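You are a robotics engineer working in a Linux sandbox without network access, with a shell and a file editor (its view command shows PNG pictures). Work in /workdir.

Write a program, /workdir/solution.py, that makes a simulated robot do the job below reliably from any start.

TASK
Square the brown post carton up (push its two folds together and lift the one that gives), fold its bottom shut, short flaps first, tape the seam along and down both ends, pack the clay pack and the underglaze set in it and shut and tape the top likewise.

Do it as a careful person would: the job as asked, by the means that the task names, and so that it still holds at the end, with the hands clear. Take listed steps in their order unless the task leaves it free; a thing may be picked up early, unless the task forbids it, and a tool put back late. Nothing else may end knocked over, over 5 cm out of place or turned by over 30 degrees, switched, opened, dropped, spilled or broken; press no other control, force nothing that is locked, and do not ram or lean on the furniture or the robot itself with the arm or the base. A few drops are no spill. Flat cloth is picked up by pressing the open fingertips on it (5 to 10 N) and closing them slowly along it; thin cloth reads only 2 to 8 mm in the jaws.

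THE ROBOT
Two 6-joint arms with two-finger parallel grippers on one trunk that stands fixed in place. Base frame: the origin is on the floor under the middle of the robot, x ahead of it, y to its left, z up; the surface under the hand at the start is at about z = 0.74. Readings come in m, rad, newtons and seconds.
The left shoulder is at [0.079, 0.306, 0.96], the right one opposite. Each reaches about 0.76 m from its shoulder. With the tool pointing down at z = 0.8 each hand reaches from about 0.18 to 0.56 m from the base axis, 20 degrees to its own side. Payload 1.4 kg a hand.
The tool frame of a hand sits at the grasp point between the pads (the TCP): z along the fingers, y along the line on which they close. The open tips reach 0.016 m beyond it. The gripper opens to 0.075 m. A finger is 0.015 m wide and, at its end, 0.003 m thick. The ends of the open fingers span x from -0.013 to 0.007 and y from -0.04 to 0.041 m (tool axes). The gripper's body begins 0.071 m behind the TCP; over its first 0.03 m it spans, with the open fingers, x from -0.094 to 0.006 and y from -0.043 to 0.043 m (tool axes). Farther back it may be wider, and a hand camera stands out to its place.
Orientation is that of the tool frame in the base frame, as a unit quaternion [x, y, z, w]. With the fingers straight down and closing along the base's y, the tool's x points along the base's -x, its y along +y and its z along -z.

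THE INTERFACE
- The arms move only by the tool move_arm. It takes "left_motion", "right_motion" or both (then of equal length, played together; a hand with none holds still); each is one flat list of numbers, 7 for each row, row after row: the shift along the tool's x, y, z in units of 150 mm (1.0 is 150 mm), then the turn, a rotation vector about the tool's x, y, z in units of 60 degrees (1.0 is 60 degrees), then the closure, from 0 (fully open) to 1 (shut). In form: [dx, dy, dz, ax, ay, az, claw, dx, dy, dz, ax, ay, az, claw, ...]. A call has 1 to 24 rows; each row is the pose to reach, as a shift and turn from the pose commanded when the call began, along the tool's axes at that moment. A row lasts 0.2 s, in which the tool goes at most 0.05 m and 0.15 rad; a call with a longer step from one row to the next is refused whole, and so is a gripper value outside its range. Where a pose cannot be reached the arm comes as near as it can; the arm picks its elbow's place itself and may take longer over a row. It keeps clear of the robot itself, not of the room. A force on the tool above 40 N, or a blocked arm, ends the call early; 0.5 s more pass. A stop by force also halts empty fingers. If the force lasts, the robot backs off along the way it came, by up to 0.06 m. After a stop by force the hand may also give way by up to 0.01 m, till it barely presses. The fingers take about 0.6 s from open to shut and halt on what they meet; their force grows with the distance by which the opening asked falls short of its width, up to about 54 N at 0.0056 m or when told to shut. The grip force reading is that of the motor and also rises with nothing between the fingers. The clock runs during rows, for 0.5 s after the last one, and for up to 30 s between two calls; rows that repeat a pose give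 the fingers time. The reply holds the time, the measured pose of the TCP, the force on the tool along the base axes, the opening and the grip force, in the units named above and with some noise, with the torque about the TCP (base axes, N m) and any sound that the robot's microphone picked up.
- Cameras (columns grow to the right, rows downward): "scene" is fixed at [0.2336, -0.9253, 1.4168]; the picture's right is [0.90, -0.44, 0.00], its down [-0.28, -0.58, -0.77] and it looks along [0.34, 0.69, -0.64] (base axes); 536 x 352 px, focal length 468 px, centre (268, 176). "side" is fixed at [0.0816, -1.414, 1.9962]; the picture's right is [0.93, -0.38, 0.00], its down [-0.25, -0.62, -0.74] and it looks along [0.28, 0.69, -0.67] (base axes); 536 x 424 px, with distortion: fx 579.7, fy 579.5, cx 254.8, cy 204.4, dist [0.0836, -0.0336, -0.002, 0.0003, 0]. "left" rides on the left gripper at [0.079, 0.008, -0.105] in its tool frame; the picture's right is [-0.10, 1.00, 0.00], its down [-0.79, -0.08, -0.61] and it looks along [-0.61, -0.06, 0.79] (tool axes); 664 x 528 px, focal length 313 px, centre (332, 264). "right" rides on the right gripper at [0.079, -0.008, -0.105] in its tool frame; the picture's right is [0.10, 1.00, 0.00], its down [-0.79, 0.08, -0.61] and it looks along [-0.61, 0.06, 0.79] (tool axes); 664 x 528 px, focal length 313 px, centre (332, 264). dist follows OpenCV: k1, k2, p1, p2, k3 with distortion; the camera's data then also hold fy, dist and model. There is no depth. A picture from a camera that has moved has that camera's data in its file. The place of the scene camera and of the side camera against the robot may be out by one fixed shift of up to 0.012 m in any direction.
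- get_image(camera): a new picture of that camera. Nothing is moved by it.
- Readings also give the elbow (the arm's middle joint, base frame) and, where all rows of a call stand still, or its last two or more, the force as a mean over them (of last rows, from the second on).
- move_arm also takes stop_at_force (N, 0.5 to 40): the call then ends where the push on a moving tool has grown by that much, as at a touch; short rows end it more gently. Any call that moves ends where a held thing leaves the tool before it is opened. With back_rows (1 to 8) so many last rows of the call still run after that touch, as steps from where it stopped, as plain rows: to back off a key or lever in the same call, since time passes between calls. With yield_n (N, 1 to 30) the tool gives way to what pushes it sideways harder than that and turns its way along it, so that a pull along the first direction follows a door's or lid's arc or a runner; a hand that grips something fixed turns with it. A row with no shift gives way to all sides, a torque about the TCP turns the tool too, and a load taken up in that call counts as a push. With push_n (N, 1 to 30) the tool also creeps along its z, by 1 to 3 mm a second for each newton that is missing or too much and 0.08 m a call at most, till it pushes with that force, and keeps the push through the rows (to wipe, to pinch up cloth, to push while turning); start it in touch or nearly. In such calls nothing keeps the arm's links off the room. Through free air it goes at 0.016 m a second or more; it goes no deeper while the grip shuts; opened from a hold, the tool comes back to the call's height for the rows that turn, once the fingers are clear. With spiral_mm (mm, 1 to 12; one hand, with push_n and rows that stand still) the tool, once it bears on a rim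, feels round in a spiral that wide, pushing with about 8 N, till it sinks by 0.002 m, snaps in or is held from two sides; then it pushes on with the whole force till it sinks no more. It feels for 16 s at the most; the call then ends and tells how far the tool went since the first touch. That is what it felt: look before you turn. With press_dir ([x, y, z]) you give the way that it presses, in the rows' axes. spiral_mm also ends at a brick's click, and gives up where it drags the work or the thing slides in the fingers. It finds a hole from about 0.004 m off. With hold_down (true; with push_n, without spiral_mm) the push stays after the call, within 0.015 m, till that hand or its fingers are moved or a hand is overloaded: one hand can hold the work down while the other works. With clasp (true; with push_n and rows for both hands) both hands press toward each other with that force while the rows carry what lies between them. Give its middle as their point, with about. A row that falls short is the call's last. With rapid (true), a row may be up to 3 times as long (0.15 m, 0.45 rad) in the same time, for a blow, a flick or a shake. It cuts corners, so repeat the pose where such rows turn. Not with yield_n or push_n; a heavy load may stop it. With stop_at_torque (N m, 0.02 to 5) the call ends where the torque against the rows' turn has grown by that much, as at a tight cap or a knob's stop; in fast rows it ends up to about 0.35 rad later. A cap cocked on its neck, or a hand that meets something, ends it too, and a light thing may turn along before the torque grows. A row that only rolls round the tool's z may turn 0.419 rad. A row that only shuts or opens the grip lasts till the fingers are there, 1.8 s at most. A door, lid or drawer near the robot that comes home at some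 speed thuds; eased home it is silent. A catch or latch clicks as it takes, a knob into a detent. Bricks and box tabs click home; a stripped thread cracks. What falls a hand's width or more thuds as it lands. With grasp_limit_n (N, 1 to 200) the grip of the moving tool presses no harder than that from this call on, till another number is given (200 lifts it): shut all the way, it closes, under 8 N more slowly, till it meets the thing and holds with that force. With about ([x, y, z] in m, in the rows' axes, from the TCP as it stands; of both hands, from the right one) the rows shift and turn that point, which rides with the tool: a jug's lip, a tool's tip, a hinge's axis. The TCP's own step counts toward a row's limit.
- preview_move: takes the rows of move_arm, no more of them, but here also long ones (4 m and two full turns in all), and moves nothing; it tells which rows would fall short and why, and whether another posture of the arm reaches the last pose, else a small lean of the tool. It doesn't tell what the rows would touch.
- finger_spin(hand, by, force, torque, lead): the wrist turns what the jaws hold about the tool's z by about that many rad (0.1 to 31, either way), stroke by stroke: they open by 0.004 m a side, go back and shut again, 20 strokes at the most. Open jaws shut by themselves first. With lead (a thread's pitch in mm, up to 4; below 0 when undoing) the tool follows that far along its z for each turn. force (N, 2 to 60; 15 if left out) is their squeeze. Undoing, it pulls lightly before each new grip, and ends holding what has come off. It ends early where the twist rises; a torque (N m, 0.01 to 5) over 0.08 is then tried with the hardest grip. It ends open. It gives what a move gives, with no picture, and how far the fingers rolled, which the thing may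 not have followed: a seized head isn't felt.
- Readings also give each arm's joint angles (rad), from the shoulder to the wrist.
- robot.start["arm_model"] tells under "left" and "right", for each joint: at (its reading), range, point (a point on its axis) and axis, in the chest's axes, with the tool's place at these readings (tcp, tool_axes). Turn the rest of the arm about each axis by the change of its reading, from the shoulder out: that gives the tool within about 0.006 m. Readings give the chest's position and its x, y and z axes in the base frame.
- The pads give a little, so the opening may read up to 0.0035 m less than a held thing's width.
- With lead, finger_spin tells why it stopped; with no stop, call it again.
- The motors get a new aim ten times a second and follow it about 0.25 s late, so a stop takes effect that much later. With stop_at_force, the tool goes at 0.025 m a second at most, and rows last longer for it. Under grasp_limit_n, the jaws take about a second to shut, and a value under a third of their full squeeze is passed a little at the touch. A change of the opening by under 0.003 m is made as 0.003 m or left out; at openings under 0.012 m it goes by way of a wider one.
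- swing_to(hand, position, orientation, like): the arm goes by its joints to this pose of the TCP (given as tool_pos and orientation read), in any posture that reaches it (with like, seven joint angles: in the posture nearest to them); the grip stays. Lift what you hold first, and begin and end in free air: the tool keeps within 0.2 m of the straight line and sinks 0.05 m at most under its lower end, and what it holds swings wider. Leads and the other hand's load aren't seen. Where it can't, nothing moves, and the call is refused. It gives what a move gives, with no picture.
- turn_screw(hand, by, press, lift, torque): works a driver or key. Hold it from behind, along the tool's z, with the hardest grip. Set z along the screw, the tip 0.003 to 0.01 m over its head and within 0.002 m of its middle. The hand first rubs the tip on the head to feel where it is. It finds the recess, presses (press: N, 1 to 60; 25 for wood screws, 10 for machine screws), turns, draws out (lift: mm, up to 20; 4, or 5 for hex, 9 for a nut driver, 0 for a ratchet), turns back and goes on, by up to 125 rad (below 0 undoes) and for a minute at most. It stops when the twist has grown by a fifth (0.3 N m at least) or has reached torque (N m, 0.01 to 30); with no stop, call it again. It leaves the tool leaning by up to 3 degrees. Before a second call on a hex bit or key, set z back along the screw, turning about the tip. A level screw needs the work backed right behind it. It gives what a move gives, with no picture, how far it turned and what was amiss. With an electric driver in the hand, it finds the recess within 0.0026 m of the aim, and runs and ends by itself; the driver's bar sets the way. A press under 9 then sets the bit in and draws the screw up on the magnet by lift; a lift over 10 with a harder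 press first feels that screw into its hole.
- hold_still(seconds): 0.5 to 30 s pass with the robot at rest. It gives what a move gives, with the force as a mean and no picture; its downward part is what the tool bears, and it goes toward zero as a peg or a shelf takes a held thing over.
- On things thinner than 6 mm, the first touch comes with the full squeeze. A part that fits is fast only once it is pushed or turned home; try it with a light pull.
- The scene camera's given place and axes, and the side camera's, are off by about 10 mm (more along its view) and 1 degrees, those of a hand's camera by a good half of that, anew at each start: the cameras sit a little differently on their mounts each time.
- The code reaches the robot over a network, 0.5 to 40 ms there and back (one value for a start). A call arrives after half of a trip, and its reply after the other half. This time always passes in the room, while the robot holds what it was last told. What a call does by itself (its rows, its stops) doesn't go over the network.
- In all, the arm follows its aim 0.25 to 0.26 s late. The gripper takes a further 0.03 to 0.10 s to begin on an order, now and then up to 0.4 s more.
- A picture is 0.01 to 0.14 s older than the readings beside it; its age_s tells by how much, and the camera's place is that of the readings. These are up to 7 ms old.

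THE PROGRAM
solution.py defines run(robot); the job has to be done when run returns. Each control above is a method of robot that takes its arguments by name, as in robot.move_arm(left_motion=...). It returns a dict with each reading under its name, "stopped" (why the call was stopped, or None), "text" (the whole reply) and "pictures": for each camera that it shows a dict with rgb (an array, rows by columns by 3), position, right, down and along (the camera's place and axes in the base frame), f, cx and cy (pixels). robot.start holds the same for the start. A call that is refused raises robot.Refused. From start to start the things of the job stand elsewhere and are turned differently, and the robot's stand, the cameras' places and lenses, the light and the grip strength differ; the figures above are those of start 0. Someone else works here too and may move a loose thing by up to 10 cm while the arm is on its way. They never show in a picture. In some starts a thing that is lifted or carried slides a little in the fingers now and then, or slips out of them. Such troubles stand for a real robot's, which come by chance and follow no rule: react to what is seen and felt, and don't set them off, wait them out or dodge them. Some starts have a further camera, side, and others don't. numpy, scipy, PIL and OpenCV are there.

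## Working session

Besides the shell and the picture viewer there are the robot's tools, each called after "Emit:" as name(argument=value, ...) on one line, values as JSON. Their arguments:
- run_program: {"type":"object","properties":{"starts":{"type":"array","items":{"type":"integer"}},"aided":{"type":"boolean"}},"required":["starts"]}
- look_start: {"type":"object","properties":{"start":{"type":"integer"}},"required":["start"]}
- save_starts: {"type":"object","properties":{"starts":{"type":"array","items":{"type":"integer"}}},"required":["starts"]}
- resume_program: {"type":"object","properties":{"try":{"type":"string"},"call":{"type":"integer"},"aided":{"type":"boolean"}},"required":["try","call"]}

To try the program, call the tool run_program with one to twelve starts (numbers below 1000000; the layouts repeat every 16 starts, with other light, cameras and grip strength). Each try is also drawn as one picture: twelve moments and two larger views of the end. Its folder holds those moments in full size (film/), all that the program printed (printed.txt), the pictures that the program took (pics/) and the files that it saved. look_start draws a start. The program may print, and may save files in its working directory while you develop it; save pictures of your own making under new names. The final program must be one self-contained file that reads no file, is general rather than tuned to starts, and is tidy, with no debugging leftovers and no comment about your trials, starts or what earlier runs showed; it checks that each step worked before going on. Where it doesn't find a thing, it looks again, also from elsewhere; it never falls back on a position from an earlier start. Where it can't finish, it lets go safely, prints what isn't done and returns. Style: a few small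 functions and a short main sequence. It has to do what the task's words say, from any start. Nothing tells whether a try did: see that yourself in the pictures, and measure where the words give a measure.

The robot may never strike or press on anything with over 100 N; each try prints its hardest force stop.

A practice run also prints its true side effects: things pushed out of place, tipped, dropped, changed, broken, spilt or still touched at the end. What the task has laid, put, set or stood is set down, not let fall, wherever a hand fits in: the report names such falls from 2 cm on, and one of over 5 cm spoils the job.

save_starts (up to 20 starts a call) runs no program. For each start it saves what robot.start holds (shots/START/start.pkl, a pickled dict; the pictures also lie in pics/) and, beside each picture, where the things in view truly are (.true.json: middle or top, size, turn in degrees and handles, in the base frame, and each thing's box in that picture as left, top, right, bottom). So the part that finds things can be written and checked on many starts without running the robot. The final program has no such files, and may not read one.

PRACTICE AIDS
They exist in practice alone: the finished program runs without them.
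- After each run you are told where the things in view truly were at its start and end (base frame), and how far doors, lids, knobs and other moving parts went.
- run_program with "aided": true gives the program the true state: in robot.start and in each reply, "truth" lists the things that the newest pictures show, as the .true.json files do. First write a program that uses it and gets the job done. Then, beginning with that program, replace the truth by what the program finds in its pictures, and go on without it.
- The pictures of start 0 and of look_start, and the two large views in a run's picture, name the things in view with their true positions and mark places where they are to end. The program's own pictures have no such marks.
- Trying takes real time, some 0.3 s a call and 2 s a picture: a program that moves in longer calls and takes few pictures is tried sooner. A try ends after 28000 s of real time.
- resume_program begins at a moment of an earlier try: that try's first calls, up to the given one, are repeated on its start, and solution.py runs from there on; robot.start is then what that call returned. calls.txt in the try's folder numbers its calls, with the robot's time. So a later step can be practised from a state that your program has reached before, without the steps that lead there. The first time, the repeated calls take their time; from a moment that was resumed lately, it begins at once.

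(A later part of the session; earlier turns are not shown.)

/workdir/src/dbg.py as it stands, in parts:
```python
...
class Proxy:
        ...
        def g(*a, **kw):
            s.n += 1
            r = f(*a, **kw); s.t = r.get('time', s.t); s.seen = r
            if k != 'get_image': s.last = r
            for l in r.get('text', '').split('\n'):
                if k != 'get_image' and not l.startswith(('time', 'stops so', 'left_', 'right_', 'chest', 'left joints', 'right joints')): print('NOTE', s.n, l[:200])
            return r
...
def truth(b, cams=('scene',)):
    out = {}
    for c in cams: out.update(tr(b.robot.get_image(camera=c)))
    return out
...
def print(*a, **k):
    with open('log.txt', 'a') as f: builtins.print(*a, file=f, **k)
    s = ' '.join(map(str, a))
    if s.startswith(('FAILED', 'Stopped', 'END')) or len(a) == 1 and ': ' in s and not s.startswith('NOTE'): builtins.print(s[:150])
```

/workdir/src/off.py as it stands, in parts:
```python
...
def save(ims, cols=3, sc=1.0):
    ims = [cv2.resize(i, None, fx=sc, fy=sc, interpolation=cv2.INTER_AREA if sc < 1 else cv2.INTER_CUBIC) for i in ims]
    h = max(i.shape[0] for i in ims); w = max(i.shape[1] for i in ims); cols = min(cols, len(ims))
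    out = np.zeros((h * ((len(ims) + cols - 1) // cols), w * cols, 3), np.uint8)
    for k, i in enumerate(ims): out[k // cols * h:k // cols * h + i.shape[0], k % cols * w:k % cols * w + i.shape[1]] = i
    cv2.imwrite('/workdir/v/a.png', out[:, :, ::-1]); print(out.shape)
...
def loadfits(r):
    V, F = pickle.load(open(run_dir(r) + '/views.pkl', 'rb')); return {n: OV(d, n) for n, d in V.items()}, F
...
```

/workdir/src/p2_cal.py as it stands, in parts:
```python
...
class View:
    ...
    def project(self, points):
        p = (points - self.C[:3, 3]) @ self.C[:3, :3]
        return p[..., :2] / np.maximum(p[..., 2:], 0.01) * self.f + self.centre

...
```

```bash
cd /workdir/src; cat p7_fold.py p8_tape.py p9_pack.py
```

```text
# ---------------------------------------------------------------- turning over and folding

def work_spot(bot, y):
    return level([max(0.45, bot.front + 0.1), y, 0], -np.pi / 2)


def tilt(angle):
    """The turn about u that tips a thing away from the robot."""
    return pose(0 * Z, rot(-angle * X))


def lying(carton):
    return abs(carton.T[2, 2]) > 0.5


def lift_by_flap(bot, spot):
    """Pinch a long flap and take the carton to a spot, where it stands with that flap up."""
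    arm, carton = bot.right, bot.carton
    upright = inv(carton.frame) @ carton.T
    first, last, rest = rad(18), rad(77), np.pi / 2
    if not lying(carton):
        upright, first = tilt(-rest) @ upright, last
    upright[:3, 3] = 0

    def place(frame, angle):
        return carton.rested(frame @ tilt(angle) @ upright)

    def hand(T, bend=0):
        return T @ inv(upright) @ pose([0.01, -0.1, 0.0765]) @ tilt(bend) @ tip(0 * Z, [-0.57, 0.82, 0], X)

    grasp, landed = hand(carton.T, first - rest * (first == last)), place(spot, rest)
    arm.claw = 0.0
    travel(bot, {arm: grasp @ pose(-0.06 * Z)}, 0.3)
    bot.settle({arm: grasp}, step=0.015)
    arm.grip(1.0)
    see(bot, f'pinch {arm.width}')
    if not 0.0005 < arm.width < 0.007:
        arm.grip(0.0)
        raise Trouble("the flap is not in the fingers")
    way = [moved(hand(place(blend(carton.frame, spot, part), first + part * (last - first))), 0.01 * Z)
           for part in np.linspace(0, 1, 9)]
    carton.T = landed
    arm.move(*way, step=0.012)
    see(bot, 'hung')
    bot.settle({arm: hand(landed, last - rest)}, step=0.006)
    see(bot, 'down')
    arm.grip(0.5)
    arm.move(arm.T @ pose(-0.06 * Z), step=0.015)


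def stand_up(bot, spot):
    carton, before = bot.carton, bot.carton.T
    until(bot, lambda: not lying(carton) and near(carton.frame, spot, 0.03, rad(8)), lambda: lift_by_flap(bot, spot),
          lambda: look(bot, carton, [0.05], [carton.T, before]), "standing the carton up")


def clasp_over(bot, splay=rad(17)):
    """Clasp the standing carton by its end walls and lay it down with its shut end away from the robot."""
    carton, spot = bot.carton, work_spot(bot, 0)
    upright = pose(0 * Z, (inv(carton.frame) @ carton.T)[:3, :3])
    grip = inv(upright) @ pose(-0.028 * Y) @ tilt(rad(15))
    way = [carton.rested(blend(carton.frame, spot, min(1, 2 * part)) @ tilt(part * np.pi / 2) @ upright)
           for part in np.linspace(0, 1, 10)]

    def hand(arm, T, gap=0.113):
        return T @ grip @ tip(arm.side * gap * X, [-arm.side * np.cos(splay), np.sin(splay), 0], -Y)

    squeeze = {arm: -8 * arm.side * spot[:3, 0] for arm in bot.arms}
    bot.left.claw = bot.right.claw = 0.3
    travel(bot, {arm: hand(arm, way[0], 0.16) for arm in bot.arms}, 0.26)
    bot.settle({arm: hand(arm, way[0], 0.122) for arm in bot.arms}, step=0.015)
    bot.move({arm: [hand(arm, way[0])] for arm in bot.arms}, squeeze, step=0.005)
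    see(bot, 'clasp')
    carton.T = way[-1]
    bot.move({arm: [hand(arm, moved(T, 0.012 * Z)) for T in way] for arm in bot.arms}, squeeze, step=0.012)
    see(bot, 'turned')
    bot.move({arm: [hand(arm, carton.T)] for arm in bot.arms}, squeeze, step=0.004)
    bot.move({arm: [hand(arm, carton.T, 0.12)] for arm in bot.arms}, step=0.004)
    bot.move({arm: [hand(arm, moved(carton.T, up * Z), 0.17) for up in (0, 0.15)] for arm in bot.arms}, step=0.02)


def lay_down(bot):
    carton, before = bot.carton, bot.carton.T
    until(bot, lambda: lying(carton), lambda: clasp_over(bot), lambda: look(bot, carton, (), [carton.T, before]),
          "laying the carton down")


def fold_short(bot):
    """Fold both short flaps in, and press them far into the carton so that they stay."""
    F = bot.carton.lid

    def hands(*points):
        return {arm: [F @ tip([arm.side * (0.11 - inward), 0, up], [-arm.side * np.cos(pitch), 0, -np.sin(pitch)], -Z)
                      for inward, up, pitch in points] for arm in bot.arms}

    arc = [(0.06 * np.sin(a) - 0.008 * np.cos(a), 0.003 + 0.06 * np.cos(a) + 0.008 * np.sin(a), rad(38) + 0.2 * a)
           for a in rad(np.arange(-30, 91, 15))]
    plunge = (0.04, -0.045, rad(68)), (0.035, -0.068, rad(68))
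    bot.left.claw = bot.right.claw = 0.2
    travel(bot, {arm: T for arm, (T,) in hands((-0.06, 0.06, rad(35))).items()}, F[2, 3] + 0.12)
    bot.move(hands(*arc), step=0.012)
    see(bot, 'short 90')
    bot.move(hands(*plunge), step=0.012)
    see(bot, 'short in')
    bot.wait(20)
    bot.move(hands(plunge[0], (0.04, 0.04, rad(68)), (-0.03, 0.13, rad(50))), step=0.02)
    bot.carton.joints[bot.carton.upper[1::2]] = rad(88)


def fold_long(bot):
    """Bend both long flaps at once, so that their pushes cancel; then press them down one after the other."""
    F = bot.carton.lid
    pushes = {arm: -3 * arm.side * F[:3, 1] for arm in bot.arms}

    def hand(arm, angle, gap=0):
        out = 0.078 - 0.057 * np.sin(angle) + (0.009 + 0.004 * arm.side + gap) * np.cos(angle)
        up = 0.007 + 0.057 * np.cos(angle) + gap * np.sin(angle)
        return F @ tip([0.005 * arm.side, out * arm.side, up], [-0.7 * arm.side, 0.25 - 0.13 * arm.side, -0.75], -Z)

    def bend(arms, angles):
        for angle in rad(angles):
            bot.move({arm: [hand(arm, angle)] for arm in arms}, pushes, step=0.012)
            for arm in arms:
                more = pushes[arm] + 0.7 * arm.spring(hand(arm, angle))
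                pushes[arm] = more * min(1, 13 / norm(more))

    bot.left.claw = bot.right.claw = 1.0
    travel(bot, {arm: hand(arm, 0, 0.025) for arm in bot.arms}, F[2, 3] + 0.13)
    bot.settle({arm: hand(arm, 0, 0.004) for arm in bot.arms}, step=0.015)
    bend(bot.arms, range(10, 51, 10))
    for arm in bot.arms:
        bend([arm], range(60, 91, 10))
    bot.wait(15)
    bot.move({arm: [hand(arm, rad(60)), hand(arm, rad(30), 0.01), moved(hand(arm, rad(30), 0.02), 0.08 * Z)]
              for arm in bot.arms}, step=0.012)
    bot.carton.joints[bot.carton.upper[::2]] = rad(50)


def bends(carton, flaps):
    spread = np.r_[0.05, np.zeros(8)]
    spread[flaps] = 0.4
    return spread


def shut_flaps(bot):
    carton = bot.carton
    short, long = carton.upper[1::2], carton.upper[::2]
    until(bot, lambda: carton.joints[short].min() > rad(70), lambda: fold_short(bot),
          lambda: look(bot, carton, bends(carton, short)), "folding the short flaps")
    ck(bot, 'short')
    until(bot, lambda: carton.joints[long].min() > rad(36), lambda: fold_long(bot),
          lambda: look(bot, carton, bends(carton, long)), "folding the long flaps")


# ---------------------------------------------------------------- taping

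GUN_GRIP = tip([-0.0645, -0.017, -0.02], [np.sin(0.35), 0, -np.cos(0.35)], X)
BACKHAND = tip([-0.08, -0.017, -0.02], [np.sin(0.35), 0, -np.cos(0.35)], -X)


def take_gun(bot):
    """Pick the gun up. Where the wrist cannot roll far enough, the closing jaws turn the gun a little."""
    arm, gun = bot.right, bot.gun
    middle = pose(GUN_GRIP[:3, 3])
    twists = [middle @ level(0 * Z, turn) @ inv(middle) for turn in rad(np.arange(0, 41, 2))]
    twist = next((D for D in twists if arm.angles(gun.T @ D @ GUN_GRIP)[5] < arm.high[5]), twists[-1])
    pick(arm, gun, GUN_GRIP, twist)
    arm.move(raised(arm.T, 0.2))


def tidy_gun(bot):
    """See that the gun lies as it lay."""
    arm, gun = bot.right, bot.gun

    def shift():
        pick(arm, gun, BACKHAND)
        gun.T = gun.home
        put_back(arm)

    until(bot, lambda: near(gun.T, gun.home, 0.03, rad(16)), shift, lambda: look(bot, gun), "putting the tape gun back")


def hold_seam(bot):
    """Press both long flaps down near their left end."""
    left, F = bot.left, bot.carton.lid
    over = lambda height: F @ tip([-0.085, 0, height], X - Z, -Z)
    left.claw = 0.0
    travel(bot, {left: over(0.1)}, F[2, 3] + 0.12)
    bot.settle({left: over(0.08)})
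    left.move(over(0.04), force=-4 * Z, step=0.01)
    left.claw = 0.3
    left.move(over(0.01), over(0.002), force=-13 * Z, step=0.01)
    see(bot, 'held')
    _, aside, up = put(inv(F) @ left.T, TIPS)
    if abs(aside) > 0.02 or up > 0.019:
        raise Trouble("the long flaps did not go down")
    bot.carton.joints[bot.carton.upper] = np.pi / 2


def roll_tape(bot):
    """Roll tape up the right end wall and along the seam to beyond its middle, and tear it off."""
    arm, gun, F = bot.right, bot.gun, bot.carton.lid
    low = -0.048 if bot.carton.top_up else -0.06

    def roller(u, up, lean):
        R = rot(-rad(lean) * Y) @ np.column_stack([-Z, X, -Y])
        return F @ pose([u, 0, up], R) @ pose(-gun.ROLLER) @ gun.hand

    def roll(push, *points):
        arm.move(*(roller(*p) for p in points), force=F[:3, :3] @ push, at=put(inv(gun.hand), gun.ROLLER), step=0.008)

    bot.swing({arm: arm.reach(roller(0.24, 0.03, -10))})
    bot.settle({arm: roller(0.15, low, -10)})
    roll([0, 0, 0], (0.128, low, -10))
    roll([-5, 0, 0], (0.124, low, -10))
    rep(bot, 'wall')
    roll([-4, 0, 1.5], (0.124, -0.02, -5))
    rep(bot, 'up')
    roll([-2, 0, 1.5], (0.124, 0, 0))
    roll([-1.5, 0, -1], (0.12, 0.009, 10), (0.11, 0.0115, 20))
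    rep(bot, 'top')
    roll([-1, 0, -5], (-0.02, 0.0115, 20))
    rep(bot, 'mid')
    roll([0, 0, 0], (-0.02, 0.06, 20), (-0.01, 0.13, 15))
    rep(bot, 'torn')
    arm.move(roller(0.24, 0.1, 0))


def lay_strip(bot):
    hold_seam(bot)
    take_gun(bot)
    roll_tape(bot)
    put_back(bot.right)
    bot.left.move(moved(bot.left.T, 0.03 * Z), moved(bot.left.T, 0.12 * Z), step=0.015)


def taped(carton, end):
    """Whether the last pictures show tape on the seam from past its middle to an end, and down that end."""
    def strip(points, facing):
        across = put(carton.lid, np.array([[[u, v, up] for v in (-0.05, -0.008, 0.008, 0.05)] for u, up in points]))
        yellows = [sample(view.tone[..., 0], view.project(across)) for view in carton.views
                   if put(inv(carton.lid), view.C[:3, 3]) @ facing > points[0] @ facing[::2] + 0.02]
        return np.any([y[:, 1:3].min(1) - y[:, ::3].mean(1) > 0.12 for y in yellows], 0).mean() > 0.8

    return (strip([[end * u, 0] for u in np.arange(0, 0.1, 0.01)], Z)
            and strip([[end * 0.113, -down] for down in np.arange(0.01, 0.041, 0.005)], end * X))


def turn_round(bot, spot):
    """Slide the carton half a turn round, by fingertips on two corners of its upper face."""
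    carton = bot.carton
    goal = spot if heading(carton.T) > 0 else spot @ level(0 * Z, np.pi)
    foot = lambda: level(carton.lid[:3, 3] * [1, 1, 0], heading(carton.T))

    def stroke():
        rest = wrap(heading(goal) - heading(carton.T) - 2) + 2
        start, end = foot(), level(spot[:3, 3], heading(carton.T) + min(rest, rad(95)))
        corners = [np.array([u, v, 0]) for u in (-0.092, 0.092) for v in (-0.057, 0.057)]
        corner = max(corners, key=lambda p: put(blend(start, end, 0.5), p)[1])
        steer(bot, start, end, {arm: -arm.side * corner + carton.lid[2, 3] * Z for arm in bot.arms}, 7 if carton.top_up else 4)
        carton.T = end @ inv(start) @ carton.T

    until(bot, lambda: near(foot(), goal, 0.025, rad(9)), stroke, lambda: look(bot, carton), "turning the carton round", 6)


def tape_seam(bot):
    """Tape from the right end to past the middle, turn the carton round, and do the same again."""
    carton = bot.carton

    def check():
        look(bot, bot.gun)
        look(bot, carton)

    for _ in range(4):
        until(bot, lambda: taped(carton, 1), lambda: lay_strip(bot), check, "taping")
        ck(bot, f'strip{int(carton.T[2, 1] > 0)}{_}')
        if taped(carton, -1):
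            return
        turn_round(bot, work_spot(bot, -0.02))
    raise Trouble("the tape does not reach both ends")


# ---------------------------------------------------------------- packing

def stow(bot, pack, v):
    """Lower a pack into the carton along a long wall. The hand only fits in with its camera to the left."""
    arm, F = bot.left, bot.carton.frame
    if not parked(bot, pack):
        return park(bot, pack)
    pick(arm, pack, best_grasp(arm, pack, [G for G in pack.grasps(8) if abs(put(G, TIPS)[0]) < 0.001]))
    hand = level(0 * Z, np.pi * (pack.hand[0, 0] > 0))
    place = F @ pose([0.014, v, 0.007 + pack.size[2] / 2]) @ tilt(-2.5 * v) @ hand
    travel(bot, {arm: moved(place @ pack.hand, 0.2 * Z)}, 0.22)
    bot.settle({arm: moved(place @ pack.hand, 0.18 * Z)})
    see(bot, 'above')
    set_down(arm, place, 1 - (pack.width + 0.012) / 0.075)
    see(bot, 'in')
    arm.move(moved(arm.T, 0.17 * Z), step=0.02)


def inside(bot, pack):
    """Look down into the carton and tell whether the pack is there."""
    arm, F = bot.left, bot.carton.frame
    arm.claw = 0.0
    bot.swing({arm: arm.reach(F @ tip([0, 0, 0.23], -Z, -X))})
    view = View(arm)
    view.keep = 1
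    floor = put(F, np.stack(np.meshgrid(np.arange(-0.1, 0.1, 0.005), np.arange(-0.065, 0.065, 0.005), [0.04]), -1)[:, :, 0])
    print('inside', share([view], [pack.mask(view)], floor).mean())
    return share([view], [pack.mask(view)], floor).mean() > 0.06


def pack_in(bot, pack, v):
    def check():
        look(bot, bot.carton)
        pack.packed = inside(bot, pack)
        if not pack.packed:
            look(bot, pack)

    pack.packed = False
    look(bot, pack)
    until(bot, lambda: pack.packed, lambda: stow(bot, pack, v), check, f"packing the {pack.name}", 5)


def fill(bot):
    for pack, v in zip(bot.packs, (-0.03, 0.032)):
        pack_in(bot, pack, v)


def bottom_up(bot):
    stand_up(bot, work_spot(bot, -0.03))


def turn_over(bot):
    lay_down(bot)
    stand_up(bot, work_spot(bot, 0.02))


STEPS = [("finding the things", get_bearings), ("making room", make_room), ("squaring the carton up", square_up),
         ("standing it bottom up", bottom_up), ("folding its bottom shut", shut_flaps), ("taping its bottom", tape_seam),
         ("turning it over", turn_over), ("packing it", fill), ("folding its top shut", shut_flaps),
         ("taping its top", tape_seam), ("putting the tape gun back", tidy_gun)]


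def run(robot):
    bot = Bot(robot)
    for k, (_, step) in enumerate(STEPS):
        try:
            step(bot)
        except Trouble as trouble:
            print(f"Stopped: {trouble}. Not done: {', '.join(what for what, _ in STEPS[k:])}.")
            withdraw(bot)
            return
    with suppress(Trouble):
        bot.swing({arm: HOME for arm in bot.arms})
    print("The carton is packed, shut and taped.")
```

```bash
cd /workdir/src; cat xa.py dbg.py mk.py ed.py off.py smoke.py; ls; cat ../dev/mon.py
```

```text
def run(robot):
    b = begin(robot); steps(b, *[s for _, s in STEPS][FIRST:])
    with suppress(Trouble): b.swing({arm: HOME for arm in b.arms})
    print('END', b.robot.n, round(b.robot.t))
FIRST = 0


# ======== dev layer
import pickle, base64, time, zlib
np.set_printoptions(precision=4, suppress=True, linewidth=200)
class Proxy:
    def __init__(s, robot, n): s._r, s.n, s.start, s.Refused, s.t, s.last = robot, n, robot.start, robot.Refused, 0, robot.start
    def __getattr__(s, k):
        f = getattr(s._r, k)
        def g(*a, **kw):
            s.n += 1
            r = f(*a, **kw); s.t = r.get('time', s.t); s.seen = r
            if k != 'get_image': s.last = r
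            for l in r.get('text', '').split('\n'):
                if k != 'get_image' and not l.startswith(('time', 'stops so', 'left_', 'right_', 'chest', 'left joints', 'right joints')): print('NOTE', s.n, l[:200])
            return r
        return g
def begin(robot):
    if RESUME is None: return Bot(Proxy(robot, 0))
    d = pickle.loads(zlib.decompress(base64.b64decode(RESUME))); b = Bot.__new__(Bot); b.robot = Proxy(robot, d['n']); b.__dict__.update(d['bot'])
    b.arms = b.left, b.right = Arm.__new__(Arm), Arm.__new__(Arm); b.things = []
    for c, v in d['things']:
        t = globals()[c]; t = t.__new__(t); t.__dict__.update(v); t.views = []; t.__dict__.setdefault('home', t.T); b.things.append(t)
    b.carton, b.gun, *b.packs = b.things
    for a, s in zip(b.arms, d['arms']): a.__dict__.update(s); a.bot = b; a.low, a.high = LOW + np.maximum(a.zero, 0), HIGH + np.minimum(a.zero, 0); a.holds = None if s['holds'] is None else b.things[s['holds']]
    return b
def ck(b, name):
    plain = {k: v for k, v in b.__dict__.items() if k not in ('robot', 'arms', 'left', 'right', 'things', 'carton', 'gun', 'packs')}
    arms = [dict({k: v for k, v in a.__dict__.items() if k != 'bot'}, holds=None if a.holds is None else b.things.index(a.holds)) for a in b.arms]
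    open(f'ck_{name}.pkl', 'wb').write(zlib.compress(pickle.dumps(dict(n=b.robot.n, bot=plain, things=[(type(t).__name__, {k: v for k, v in t.__dict__.items() if k != 'views'}) for t in b.things], arms=arms))))
    print('CK', name, b.robot.n, 't', round(b.robot.t))
def tr(r): return {t['name'].replace('brown post carton ', ''): t for t in r.get('truth', [])}
def truth(b, cams=('scene',)):
    out = {}
    for c in cams: out.update(tr(b.robot.get_image(camera=c)))
    return out
def show(t, tag=''):
    s = str(tag) + ' '
    for n, v in sorted(t.items(), key=lambda k: k[0].split()[::-1]):
        if 'now' in v and ('flap' in n and abs(v['now']) > 3 or n == 'left wall'): s += ''.join(w[0] for w in n.split())[:2] + '=%.0f ' % v['now']
    for n in ('brown post carton',):
        if n in t: v = t[n]; s += f"| {v['centre']} y{v['yaw']:.0f} t{v['tilt']} "
    print(s)
def st(b, tag='', end='\n'):
    r = b.robot.last
    print(tag, *[f"{a.name[0].upper()} {(put(a.T, TIPS) * 1000).round().astype(int)} F{np.array(r[a.name + '_contact_force']).round().astype(int)}" for a in b.arms], end=end)
_reach = Arm.reach
LEAN = {}
def _logreach(s, T):
    q = _reach(s, T)
    if s.margin(T) < 0:
        d = between(T @ pose(TIPS), s.place(q) @ pose(TIPS)); k = (s.name, getattr(s.bot.robot, 'n', 0))
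        LEAN[k] = max(LEAN.get(k, (0,)), (round(float(np.degrees(norm(d[3:]))), 1), round(float(norm(d[:3]) * 1000), 1), T[:3, 3].round(2).tolist(), np.degrees(s.angles(T)).round().tolist()))
    return q
Arm.reach = _logreach
_send = Bot.send
def _logsend(s, orders, **kw):
    for k, v in LEAN.items():
        if v[0] > 8 and v[2][2] < 0.2 or v[1] > 4: print('LEAN', k, v)
    LEAN.clear(); return _send(s, orders, **kw)
Bot.send = _logsend
def dumpviews(views, name, extra=None):
    pickle.dump(([dict(hand=v.arm.name, read=v.read, png=cv2.imencode('.png', v.rgb)[1], C=v.C, f=v.f, centre=v.centre) for v in views], extra), open(name + '.pkl', 'wb'))
VIEWS = []
_vinit = View.__init__
def _loginit(s, arm):
    _vinit(s, arm); s.truth = tr(getattr(arm.bot.robot, 'seen', {})); TRUTH.update(s.truth); s.n = getattr(arm.bot.robot, 'n', 0); VIEWS.append(s)
View.__init__ = _loginit
TRUTH = {}
NAMES = {'carton': 'brown post carton', 'tape gun': 'red tape gun'}
_fit = Thing.fit
FITS = []; QUIET = False
def _f(s, views, *a, **k):
    before = (s.T.copy(), s.joints.copy()); r = _fit(s, views, *a, **k); t = {}
    for v in views: t.update(v.truth)
    g = t.get(NAMES.get(s.name, s.name), {}); p = put(s.T, -0.0765 * Z) if s.name == 'carton' else s.T[:3, 3]
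    if QUIET: FITS.append((s.name, [v.n for v in views], before, (s.T, s.joints), a, t))
    elif len(views) < 20 or not r:
        print(f"fit {views[-1].n} {s.name[:6]} {int(r)} f{s.filled:.2f} s{s.sharp:.2f} {(s.T[:3, 3] * 1000).round().astype(int)} y{np.degrees(heading(s.T)):.0f}", *(['err', ((p + 0.74 * Z - g['centre']) * 1000).round().astype(int), 'y', g['yaw']] if g else []), np.degrees(s.joints).round().astype(int) if len(s.joints) else '')
        if s.name == 'carton': show(t, '    true')
        FITS.append((s.name, [v.n for v in views], before, (s.T, s.joints), a, t))
    return r
Thing.fit = _f
def dump():
    keep = {n for f in FITS for n in f[1]}
    pickle.dump(({v.n: dict(hand=v.arm.name, read=v.read, png=cv2.imencode('.png', v.rgb)[1], C=v.C, f=v.f, centre=v.centre, grey=getattr(v.arm, 'grey', None), free=cv2.imencode('.png', v.free)[1], truth=v.truth) for v in VIEWS if v.n in keep or hasattr(v, 'keep')}, FITS), open('views.pkl', 'wb'))
def steps(b, *fs):
    try:
        for f in fs:
            f(b); ck(b, f.__name__ + '2' * int(f in (shut_flaps, tape_seam) and b.carton.T[2, 1] > 0))
    except Trouble as e: print('FAILED', f.__name__, e)
    finally: dump()
def see(b, tag='', cams=('scene',)): st(b, tag, ' '); t = truth(b, cams); show(t); return t
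DEV = False
def rep(b, tag):
    g = b.gun; P = b.right.T @ inv(g.hand); t = truth(b); r = b.robot.last; c = t.get('red tape gun', {}).get('centre')
    print(tag, 'roller', (put(inv(b.carton.lid) @ P, g.ROLLER) * 1000).round().astype(int), 'F', np.round(r['right_contact_force']), 'gun err', ((P[:3, 3] + 0.74 * Z - c) * 1000).round() if c else None, end=' '); show(t)
import builtins
def print(*a, **k):
    with open('log.txt', 'a') as f: builtins.print(*a, file=f, **k)
    s = ' '.join(map(str, a))
    if s.startswith(('FAILED', 'Stopped', 'END')) or len(a) == 1 and ': ' in s and not s.startswith('NOTE'): builtins.print(s[:150])
#!/usr/bin/env python3
"""mk.py [exp.py [run ck]]: no argument builds the final program"""
import zlib, sys, glob, base64, pickle, os
os.chdir('/workdir/src')
src = ''.join(open(f).read() for f in sorted(glob.glob('p[0-9]_*.py')))
if len(sys.argv) > 1:
    res = 'None'
    if len(sys.argv) > 2:
        d = sorted(glob.glob('/workdir/runs/%s*' % ('' if sys.argv[2] == 'last' else sys.argv[2])))[-1]
        raw = open(f'{d}/ck_{sys.argv[3]}.pkl', 'rb').read()
        res = repr(base64.b64encode(raw).decode()); print('resume', os.path.basename(d), pickle.loads(zlib.decompress(raw))['n'])
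    src += f'\nRESUME = {res}\n' + open('dbg.py').read() + open(sys.argv[1]).read()
compile(src, 'solution.py', 'exec')
open('../solution.py', 'w').write(src)
def sub(f, a, b, n=1):
    s=open(f).read(); assert s.count(a)>=1, (f,a); open(f,'w').write(s.replace(a,b) if n==0 else s.replace(a,b,n))
def cut(f, a, b, new):
    s=open(f).read(); i=s.index(a); j=s.index(b,i) if b else len(s); open(f,'w').write(s[:i]+new+s[j:])
"""offline helpers"""
import glob, pickle, sys, time, os
import numpy as np
exec(''.join(open(f).read() for f in sorted(glob.glob('/workdir/src/p[0-9]_*.py'))))
np.set_printoptions(precision=4, suppress=True, linewidth=200)
class Fake:
    def __init__(s, start): s.start = start
    def get_image(s, camera): return s.reply
def fakebot(start=None):
    return Bot(Fake(start or pickle.load(open('/workdir/shots/4/start.pkl', 'rb'))))
def loadviews(b, path, keepC=True):
    L, extra = pickle.load(open(path, 'rb')); out = []
    for d in L:
        r = dict(b.robot.start); r[d['hand'] + '_joint angles'] = np.insert(d['read'], 2, 0)
        r['pictures'] = {d['hand']: dict(rgb=cv2.imdecode(d['png'], 1), f=d['f'], cx=d['centre'][0] + .5, cy=d['centre'][1] + .5)}
        b.robot.reply = r; getattr(b, d['hand']).read = d['read']; v = View(getattr(b, d['hand'])); out.append(v)
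        if keepC: v.C = d['C']
    return out
def save(ims, cols=3, sc=1.0):
    ims = [cv2.resize(i, None, fx=sc, fy=sc, interpolation=cv2.INTER_AREA if sc < 1 else cv2.INTER_CUBIC) for i in ims]
    h = max(i.shape[0] for i in ims); w = max(i.shape[1] for i in ims); cols = min(cols, len(ims))
    out = np.zeros((h * ((len(ims) + cols - 1) // cols), w * cols, 3), np.uint8)
    for k, i in enumerate(ims): out[k // cols * h:k // cols * h + i.shape[0], k % cols * w:k % cols * w + i.shape[1]] = i
    cv2.imwrite('/workdir/v/a.png', out[:, :, ::-1]); print(out.shape)
def loadcal(path):
    start, T = pickle.load(open(path + '/survey.pkl', 'rb'))[1]
    b = fakebot(start); V = loadviews(b, path + '/survey.pkl'); Cs, E = pickle.load(open(path + '/cal.pk', 'rb'))
    for v, C in zip(V, Cs): v.C = C
    for a, e in zip(b.arms, E): a.zero, a.base, a.skew = e
    return b, V, T
def draw(v, *things):
    im = v.rgb.copy()
    for t in things:
        E = put(t.T, t.edges(t.joints)); F = put(t.T, t.faces(t.joints))
        P = np.vstack([np.linspace(a, b, int(norm(b - a) / 0.004) + 2) for a, b in E])
        for u in v.project(P[~hidden(P, F, v.C[:3, 3])]):
            if (u > 0).all() and (u < [663, 527]).all(): im[int(u[1] + .5), int(u[0] + .5)] = (0, 255, 255)
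    return im
def desc(t): return f"{t.name[:6]} {(t.T[:3, 3] * 1000).round(1)} yaw {np.degrees(heading(t.T)):.1f} z-axis {np.degrees(t.T[:2, 2]).round(2)} {np.degrees(t.joints).round().astype(int) if len(t.joints) else ''}"
def things(b):
    b.things = b.carton, b.gun, *b.packs = Carton(), Gun(), Pack('clay', [.1, .052, .034], GREEN, 3), Pack('glaze', [.12, .045, .036], PURPLE, 2)
class OV(View):
    def __init__(s, d, n):
        s.__dict__.update(d); s.n = n; s.rgb = cv2.imdecode(d['png'], 1); s.free = cv2.imdecode(d['free'], 0); s.arm = type('A', (), dict(grey=d['grey'], name=d['hand'], side=1 if d['hand'] == 'right' else -1))
        r, g, b = np.log(cv2.GaussianBlur(s.rgb.astype(np.float32), (0, 0), 0.7) + 25).transpose(2, 0, 1); s.tone = np.dstack([r - b, 2 * g - r - b, 0.2 * (r + g + b)])
def run_dir(r): return sorted(glob.glob('/workdir/runs/%s*' % ('' if r == 'last' else r)))[-1]
def loadfits(r):
    V, F = pickle.load(open(run_dir(r) + '/views.pkl', 'rb')); return {n: OV(d, n) for n, d in V.items()}, F
def make(name, state):
    t = Carton() if name == 'carton' else Gun() if name == 'tape gun' else Pack(name, [.1, .052, .034], GREEN, 3) if 'clay' in name else Pack(name, [.12, .045, .036], PURPLE, 1.5)
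    t.T, t.joints = state[0].copy(), state[1].copy(); return t
def tint(v, t):
    im = draw(v, t); m = t.mask(v); e = (m > 0) & (cv2.erode(m, np.ones((3, 3))) == 0); im[e] = (255, 255, 0); return im
def crop(v, t, im, n=330):
    c = v.project(t.T[:3, 3]); x, y = np.clip(c - n // 2, 0, [664 - n, 528 - n]).astype(int); return im[y:y + n, x:x + n]
def refit(V, f, spread=None):
    t = make(f[0], f[2]); r = t.fit([V[n] for n in f[1]], *([spread] if spread is not None else f[4])); print(f[1][-1], int(r), f'f{t.filled:.2f} s{t.sharp:.2f}', desc(t)); return t
DEV = True
import json
def loadsurvey(r, n=24):
    d = run_dir(r) + '/pics/'; fs = sorted(glob.glob(d + '*_left.json') + glob.glob(d + '*_right.json')); J = [json.load(open(f)) for f in fs]
    b = fakebot(); out = []
    for f, j in list(zip(fs, J))[2:2 + n]:
        arm = getattr(b, f.split('_')[-1][:-5]); C = pose(np.array(j['position']) - 0.74 * Z, np.column_stack([j[k] for k in ('right', 'down', 'along')]))
        arm.read = arm.angles(C @ inv(arm.mount))
        b.robot.reply = dict(pictures={arm.name: dict(rgb=cv2.imread(f[:-4] + 'png')[..., ::-1].copy(), f=j['f'], cx=j['cx'], cy=j['cy'])}); out.append(View(arm))
    return b, out
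"""run ../solution.py against a kinematic stand-in; LAY=n picks the layout"""
import pickle, sys, os, zlib, numpy as np, tempfile
G = {}; exec(open('/workdir/solution.py').read(), G); os.chdir(tempfile.mkdtemp()); globals().update({k: G[k] for k in 'level rad X Y Z'.split()})
class Fake:
    class Refused(Exception): pass
    def __init__(s):
        s.start = pickle.load(open('/workdir/shots/4/start.pkl', 'rb')); s.b = G['Bot'](s); s.r = {k: v for k, v in s.start.items() if k != 'pictures'}; s.r.update(stopped=None, text='time', time=0)
        if G.get('RESUME'):
            for a, d in zip(s.b.arms, pickle.loads(zlib.decompress(G['base64'].b64decode(G['RESUME'])))['arms']): a.sent = a.read = d['sent']; s.r[a.name + '_joint angles'] = np.insert(a.sent, 2, 0)
    def move_arm(s, **k):
        for a in s.b.arms:
            if a.name + '_motion' in k:
                rows = np.array(k[a.name + '_motion']).reshape(-1, 7); assert len(rows) <= 24; T0 = P = a.place(a.sent)
                for r in rows:
                    T = T0 @ G['screw'](r[:6] * np.repeat([0.15, np.pi / 3], 3)); d = G['between'](P, T); P = T
                    assert np.linalg.norm(d[:3]) <= 0.05 and np.linalg.norm(d[3:]) <= 0.15, d
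                    a.sent = a.angles(T); a.read = np.clip(a.read, a.sent - G['FRICTION'], a.sent + G['FRICTION'])
                s.r[a.name + '_joint angles'] = np.insert(a.read, 2, 0); s.r[a.name + '_width'] = max(0.075 * (1 - r[6]), {25: 0.048, 200: 0.022}.get(k.get('grasp_limit_n'), s.r[a.name + '_width'] if s.r[a.name + '_width'] < 0.05 else 0))
        s.r['time'] += 0.5 + 0.2 * len(rows); return dict(s.r)
    def hold_still(s, seconds): s.r['time'] += seconds; return dict(s.r)
    def swing_to(s, **k): return dict(s.r)
    def get_image(s, camera): return dict(pictures={camera: s.start['pictures'][camera]}, truth=[], text='')
def _fit(s, *a, **k):
    if len(s.joints) and s.joints[0] > 1: s.joints[0] = np.pi / 2
    return True
G['Thing'].fit = _fit
_grip = G['Arm'].grip
def grip(s, claw, limit=200):
    _grip(s, claw, limit)
    if claw == 1 and limit == 200 and s.T[2, 3] > 0.1: s.width = 0.002
G['Arm'].grip = grip; G['Arm'].short_of = lambda s, T: 0
_hs = G.get('hold_seam')
def hold_seam(b):
    try: _hs(b)
    except G['Trouble']: b.carton.joints[b.carton.upper] = np.pi / 2
G['hold_seam'] = hold_seam
_ls = G['lay_strip']; DONE = set()
def key(c, end): return (c.T[2, 1] > 0, end * G['heading'](c.T) > 0)
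def lay_strip(b): _ls(b); DONE.add(key(b.carton, 1))
_tp = G['taped']; _in = G['inside']
G['lay_strip'] = lay_strip; G['taped'] = lambda c, end: (_tp(c, end), key(c, end) in DONE)[1]
G['inside'] = lambda b, p: (_in(b, p), np.linalg.norm(p.T[:2, 3] - b.carton.T[:2, 3]) < 0.1)[1]
G['rep'] = G['see'] = lambda *a, **k: None
def bearings(b):
    L = pickle.load(open('/workdir/src/lay.pk', 'rb'))[int(os.environ.get('LAY', 0))]
    b.things = b.carton, b.gun, *b.packs = G['Carton'](), G['Gun'](), G['Pack']('clay pack', [.1, .052, .034], G['GREEN'], 3), G['Pack']('underglaze set', [.12, .045, .036], G['PURPLE'], 1.5)
    for t, k in zip(b.things, ('brown post carton', 'red tape gun', 'clay pack', 'underglaze set')): t.T = level([*L[k][:2], t.T[2, 3]], rad(L[k][2]))
    b.gun.home = b.gun.T
    b.front, b.left_edge = float(os.environ.get('FRONT', 0.36)), b.gun.T[1, 3] + 0.88
    for a in b.arms: a.grey = np.array([140, 150, 145.])
    b.swing({a: G['HOME'] for a in b.arms})
G['get_bearings'] = bearings; G['STEPS'][0] = ('x', bearings)
_steer = G['steer']
def steer(bot, start, end, *a):
    _steer(bot, start, end, *a)
    if list(a[0].values())[0][2] > 0.08: return
    t = min(bot.things, key=lambda t: np.linalg.norm(t.T[:2, 3] - start[:2, 3])); t.T = end @ np.linalg.inv(start) @ t.T
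G['steer'] = steer
f = Fake(); G['run'](f); print('smoke ok', round(f.r['time']))
dbg.py
e.py
ed.py
lay.pk
mk.py
o_1.py
o_2.py
o_3.py
o_4.py
o_5.py
o_6.py
o_7.py
o_cal.py
o_col.py
o_f.py
o_lay.py
o_leaf.py
o_m.py
o_mos.py
o_r.py
o_t.py
o_v.py
o_v2.py
off.py
old
p1_core.py
p2_cal.py
p3_vision.py
p4_find.py
p5_hands.py
p6_square.py
p7_fold.py
p8_tape.py
p9_pack.py
smoke.py
x1.py
x2.py
x3.py
x4.py
x5.py
xa.py
#!/usr/bin/env python3
"""mon.py run_dir|last pattern[,pattern] [cols] [scale] : montage to v/a.png"""
import sys, glob, cv2, numpy as np, os
d = sys.argv[1]
if d == 'last': d = sorted(glob.glob('/workdir/runs/*'))[-1]
elif not os.path.isdir(d): d = sorted(glob.glob('/workdir/runs/%s*' % d))[-1]
fs = []
for p in sys.argv[2].split(','):
    sl = slice(None)
    if '@' in p:
        p, s = p.split('@'); sl = slice(*[int(x) if x else None for x in s.split(':')])
    fs += sorted(glob.glob(f'{d}/{p}.png') or glob.glob(f'{d}/pics/*{p}.png'))[sl]
cols = int(sys.argv[3]) if len(sys.argv) > 3 else 3
sc = float(sys.argv[4]) if len(sys.argv) > 4 else 1
crop = [int(x) for x in sys.argv[5].split(',')] if len(sys.argv) > 5 else None
ims = []
for f in fs:
    im = cv2.imread(f)
    if crop: im = im[crop[1]:crop[3], crop[0]:crop[2]]
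    im = cv2.resize(im, None, fx=sc, fy=sc, interpolation=cv2.INTER_AREA if sc < 1 else cv2.INTER_CUBIC)
    cv2.putText(im, os.path.basename(f)[:-4], (3, 14), 0, 0.5, (0, 255, 255), 1); ims.append(im)
h = max(i.shape[0] for i in ims); w = max(i.shape[1] for i in ims)
cols = min(cols, len(ims))
out = np.zeros((h * ((len(ims) + cols - 1) // cols), w * cols, 3), np.uint8)
for k, i in enumerate(ims): out[k // cols * h:k // cols * h + i.shape[0], k % cols * w:k % cols * w + i.shape[1]] = i
cv2.imwrite('/workdir/v/a.png', out); print(d, len(ims), out.shape)
```

```bash
cd /workdir/src; cat > o_8.py <<'E'
from off import *
V6, F6 = loadfits('059_start6'); V5, F5 = loadfits('059_start5')
ims=[]
for V, ns in ((V6,(406,423,429)),(V5,(314,332,339))):
    for n in ns:
        v=V[n]; g=v.truth.get('red tape gun'); print(n, v.hand, g)
        p=np.array(g['centre'])-0.74*Z; c=v.project(p); x,y=np.clip(c-165,0,[664-330,528-330]).astype(int); ims.append(v.rgb[y:y+330,x:x+330])
save(ims,3,1.2)
E
python3 o_8.py; cat /workdir/runs/059_start6/log.txt | tail -50 | cut -c1-170
```

```text
406 right {'name': 'red tape gun', 'centre': [0.391, -0.402, 0.767], 'size': [0.307, 0.125, 0.058], 'yaw': 107.0, 'tilt': 176, 'foot_top_z': [0.727, 0.808], 'handles': [[0.402, -0.496, 0.761]]}
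423 right {'name': 'red tape gun', 'centre': [0.391, -0.402, 0.767], 'size': [0.307, 0.125, 0.058], 'yaw': 107.0, 'tilt': 176, 'foot_top_z': [0.727, 0.808], 'handles': [[0.402, -0.496, 0.761]]}
429 right {'name': 'red tape gun', 'centre': [0.391, -0.402, 0.767], 'size': [0.307, 0.125, 0.058], 'yaw': 107.0, 'tilt': 176, 'foot_top_z': [0.727, 0.808], 'handles': [[0.402, -0.496, 0.761]]}
314 right {'name': 'red tape gun', 'centre': [0.53, -0.35, 0.789], 'size': [0.307, 0.125, 0.058], 'yaw': 99.0, 'tilt': 90, 'foot_top_z': [0.676, 0.903], 'handles': [[0.544, -0.443, 0.772]]}
332 right {'name': 'red tape gun', 'centre': [0.53, -0.35, 0.789], 'size': [0.307, 0.125, 0.058], 'yaw': 99.0, 'tilt': 90, 'foot_top_z': [0.676, 0.903], 'handles': [[0.544, -0.443, 0.772]]}
339 right {'name': 'red tape gun', 'centre': [0.53, -0.35, 0.789], 'size': [0.307, 0.125, 0.058], 'yaw': 99.0, 'tilt': 90, 'foot_top_z': [0.676, 0.903], 'handles': [[0.544, -0.443, 0.772]]}
(792, 1188, 3)
    true bb=36 fb=53 lb=89 rb=88 lw=88 | [0.386, -0.028, 0.866] y-96 t90 
held L [455  60 179] F[-1  3 17] R [ 277 -286  311] F[1 0 0]  bb=90 fb=85 lb=90 rb=90 bt=8 lw=88 | [0.392, -0.02, 0.866] y-99 t90 
fit 272 tape g 1 f0.96 s0.77 [ 506 -453   29] y19 err [-2 -1  0] y 18.0 
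wall roller [115  -5 -60] F [-0. -5. -3.] gun err [-6.  5. -2.]  bb=90 fb=86 lb=90 rb=90 bt=8 lw=88 | [0.393, -0.02, 0.866] y-99 t90 
NOTE 293 heard: rip
up roller [116   5 -14] F [-1. -5. -5.] gun err [-6.  5. -3.]  bb=90 fb=86 lb=90 rb=90 bt=8 lw=88 | [0.393, -0.02, 0.866] y-99 t90 
top roller [79  5 12] F [-0. -1. -3.] gun err [-6.  1. -3.]  bb=90 fb=86 lb=90 rb=90 bt=8 lw=88 | [0.393, -0.02, 0.866] y-99 t90 
NOTE 298 heard: rip, rip, rip
mid roller [-37   0   7] F [-2. -7. -3.] gun err [-7.  3. -3.]  bb=90 fb=90 lb=90 rb=90 bt=10 ft=-3 lw=88 | [0.396, -0.02, 0.866] y-99 t90 
NOTE 300 heard: snap
torn roller [-16  36 137] F [-0. -2. -6.] gun err [-4. -2. -2.]  bb=90 fb=90 lb=90 rb=90 bt=11 ft=-4 lw=88 | [0.398, -0.021, 0.866] y-99 t90 
fit 319 tape g 1 f0.88 s0.73 [ 492 -437   29] y37 err [-1  1  0] y 35.0 
fit 322 carton 1 f0.97 s0.74 [463 -29 127] y-100 err [-4  3  1] y -100.0 [88 90 90 90 90  0  0  0  0]
    true bb=90 fb=90 lb=90 rb=90 lw=88 | [0.392, -0.02, 0.866] y-100 t90 
CK strip00 322 t 504
fit 338 carton 1 f0.96 s0.69 [446 -12 127] y-9 err [-3  1  1] y -10.0 [88 90 90 90 90  0  0  0  0]
    true bb=90 fb=90 lb=90 rb=90 lw=88 | [0.437, -0.088, 0.866] y-10 t90 
fit 355 carton 1 f0.96 s0.66 [444 -15 127] y80 err [-5  0  1] y 80.0 [88 90 90 90 90  0  0  0  0]
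    true bb=90 fb=90 lb=90 rb=90 lw=88 | [0.524, -0.029, 0.866] y80 t90 
fit 372 carton 1 f0.97 s0.71 [453 -23 127] y88 err [-4  0  1] y 88.0 [88 90 90 90 90  0  0  0  0]
    true bb=90 fb=90 lb=90 rb=90 lw=88 | [0.533, -0.025, 0.866] y88 t90 
held L [443  83 175] F[ 0  6 18] R [ 281 -270  312] F[0 0 1]  bb=90 fb=90 lb=90 rb=90 lw=88 | [0.533, -0.025, 0.866] y88 t90 
fit 385 tape g 1 f0.96 s0.71 [ 491 -439   29] y36 err [-2 -1  0] y 35.0 
NOTE 397 heard: thud
NOTE 398 stopped (right hand): the held thing left the tool; the commanded pose is now the measured one
taping: stopped in row 13 (right hand): the held thing left the tool; the commanded pose is now the measured one
fit 406 tape g 0 f0.25 s0.09 [ 491 -439   29] y36 err [100 -37   2] y 107.0 
fit 406 tape g 1 f0.44 s0.37 [ 391 -400   29] y86 err [0 2 2] y 107.0 
fit 409 carton 1 f0.97 s0.69 [450 -22 127] y89 err [-6  2  1] y 88.0 [88 90 90 90 90  0  0  0  0]
    true bb=90 fb=90 lb=90 rb=90 lw=88 | [0.533, -0.026, 0.866] y88 t90 
held L [438  87 173] F[ 1  5 18] R [ 278 -270  311] F[ 0 -1  0]  bb=90 fb=90 lb=90 rb=90 lw=88 | [0.534, -0.026, 0.866] y88 t90 
fit 423 tape g 0 f0.25 s0.25 [ 391 -400   29] y86 err [0 2 2] y 107.0 
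taping: the tape gun is no longer where it was
fit 429 tape g 1 f0.42 s0.35 [ 391 -401   29] y86 err [0 1 2] y 107.0 
fit 432 carton 1 f0.97 s0.72 [453 -22 127] y89 err [-5  2  1] y 88.0 [88 90 90 90 90  0  0  0  0]
    true bb=90 fb=90 lb=90 rb=90 lw=88 | [0.534, -0.026, 0.866] y88 t90 
held L [441  86 173] F[-1  4 17] R [ 279 -270  310] F[ 0 -1  2]  bb=90 fb=90 lb=90 rb=90 lw=88 | [0.534, -0.026, 0.866] y88 t90 
fit 446 tape g 0 f0.34 s0.20 [ 391 -401   29] y86 err [0 1 2] y 107.0 
taping: the tape gun is no longer where it was
fit 452 tape g 1 f0.44 s0.36 [ 391 -401   29] y87 err [0 1 2] y 107.0 
fit 455 carton 1 f0.97 s0.69 [451 -23 127] y88 err [-5  1  1] y 88.0 [88 90 90 90 90  0  0  0  0]
    true bb=90 fb=90 lb=90 rb=90 lw=88 | [0.533, -0.026, 0.866] y88 t90 
held L [442  83 175] F[ 1  4 18] R [ 280 -269  310] F[1 0 0]  bb=90 fb=90 lb=90 rb=90 lw=88 | [0.533, -0.026, 0.866] y88 t90 
fit 469 tape g 0 f0.26 s0.29 [ 391 -401   29] y87 err [0 1 2] y 107.0 
taping: the tape gun is no longer where it was
fit 475 tape g 1 f0.43 s0.37 [ 392 -402   29] y88 err [1 0 2] y 107.0 
fit 478 carton 1 f0.96 s0.68 [453 -22 127] y89 err [-4  1  1] y 89.0 [88 90 90 90 90  0  0  0  0]
    true bb=90 fb=90 lb=90 rb=90 lw=88 | [0.533, -0.024, 0.866] y89 t90 
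FAILED tape_seam taping did not work
END 479 727
```

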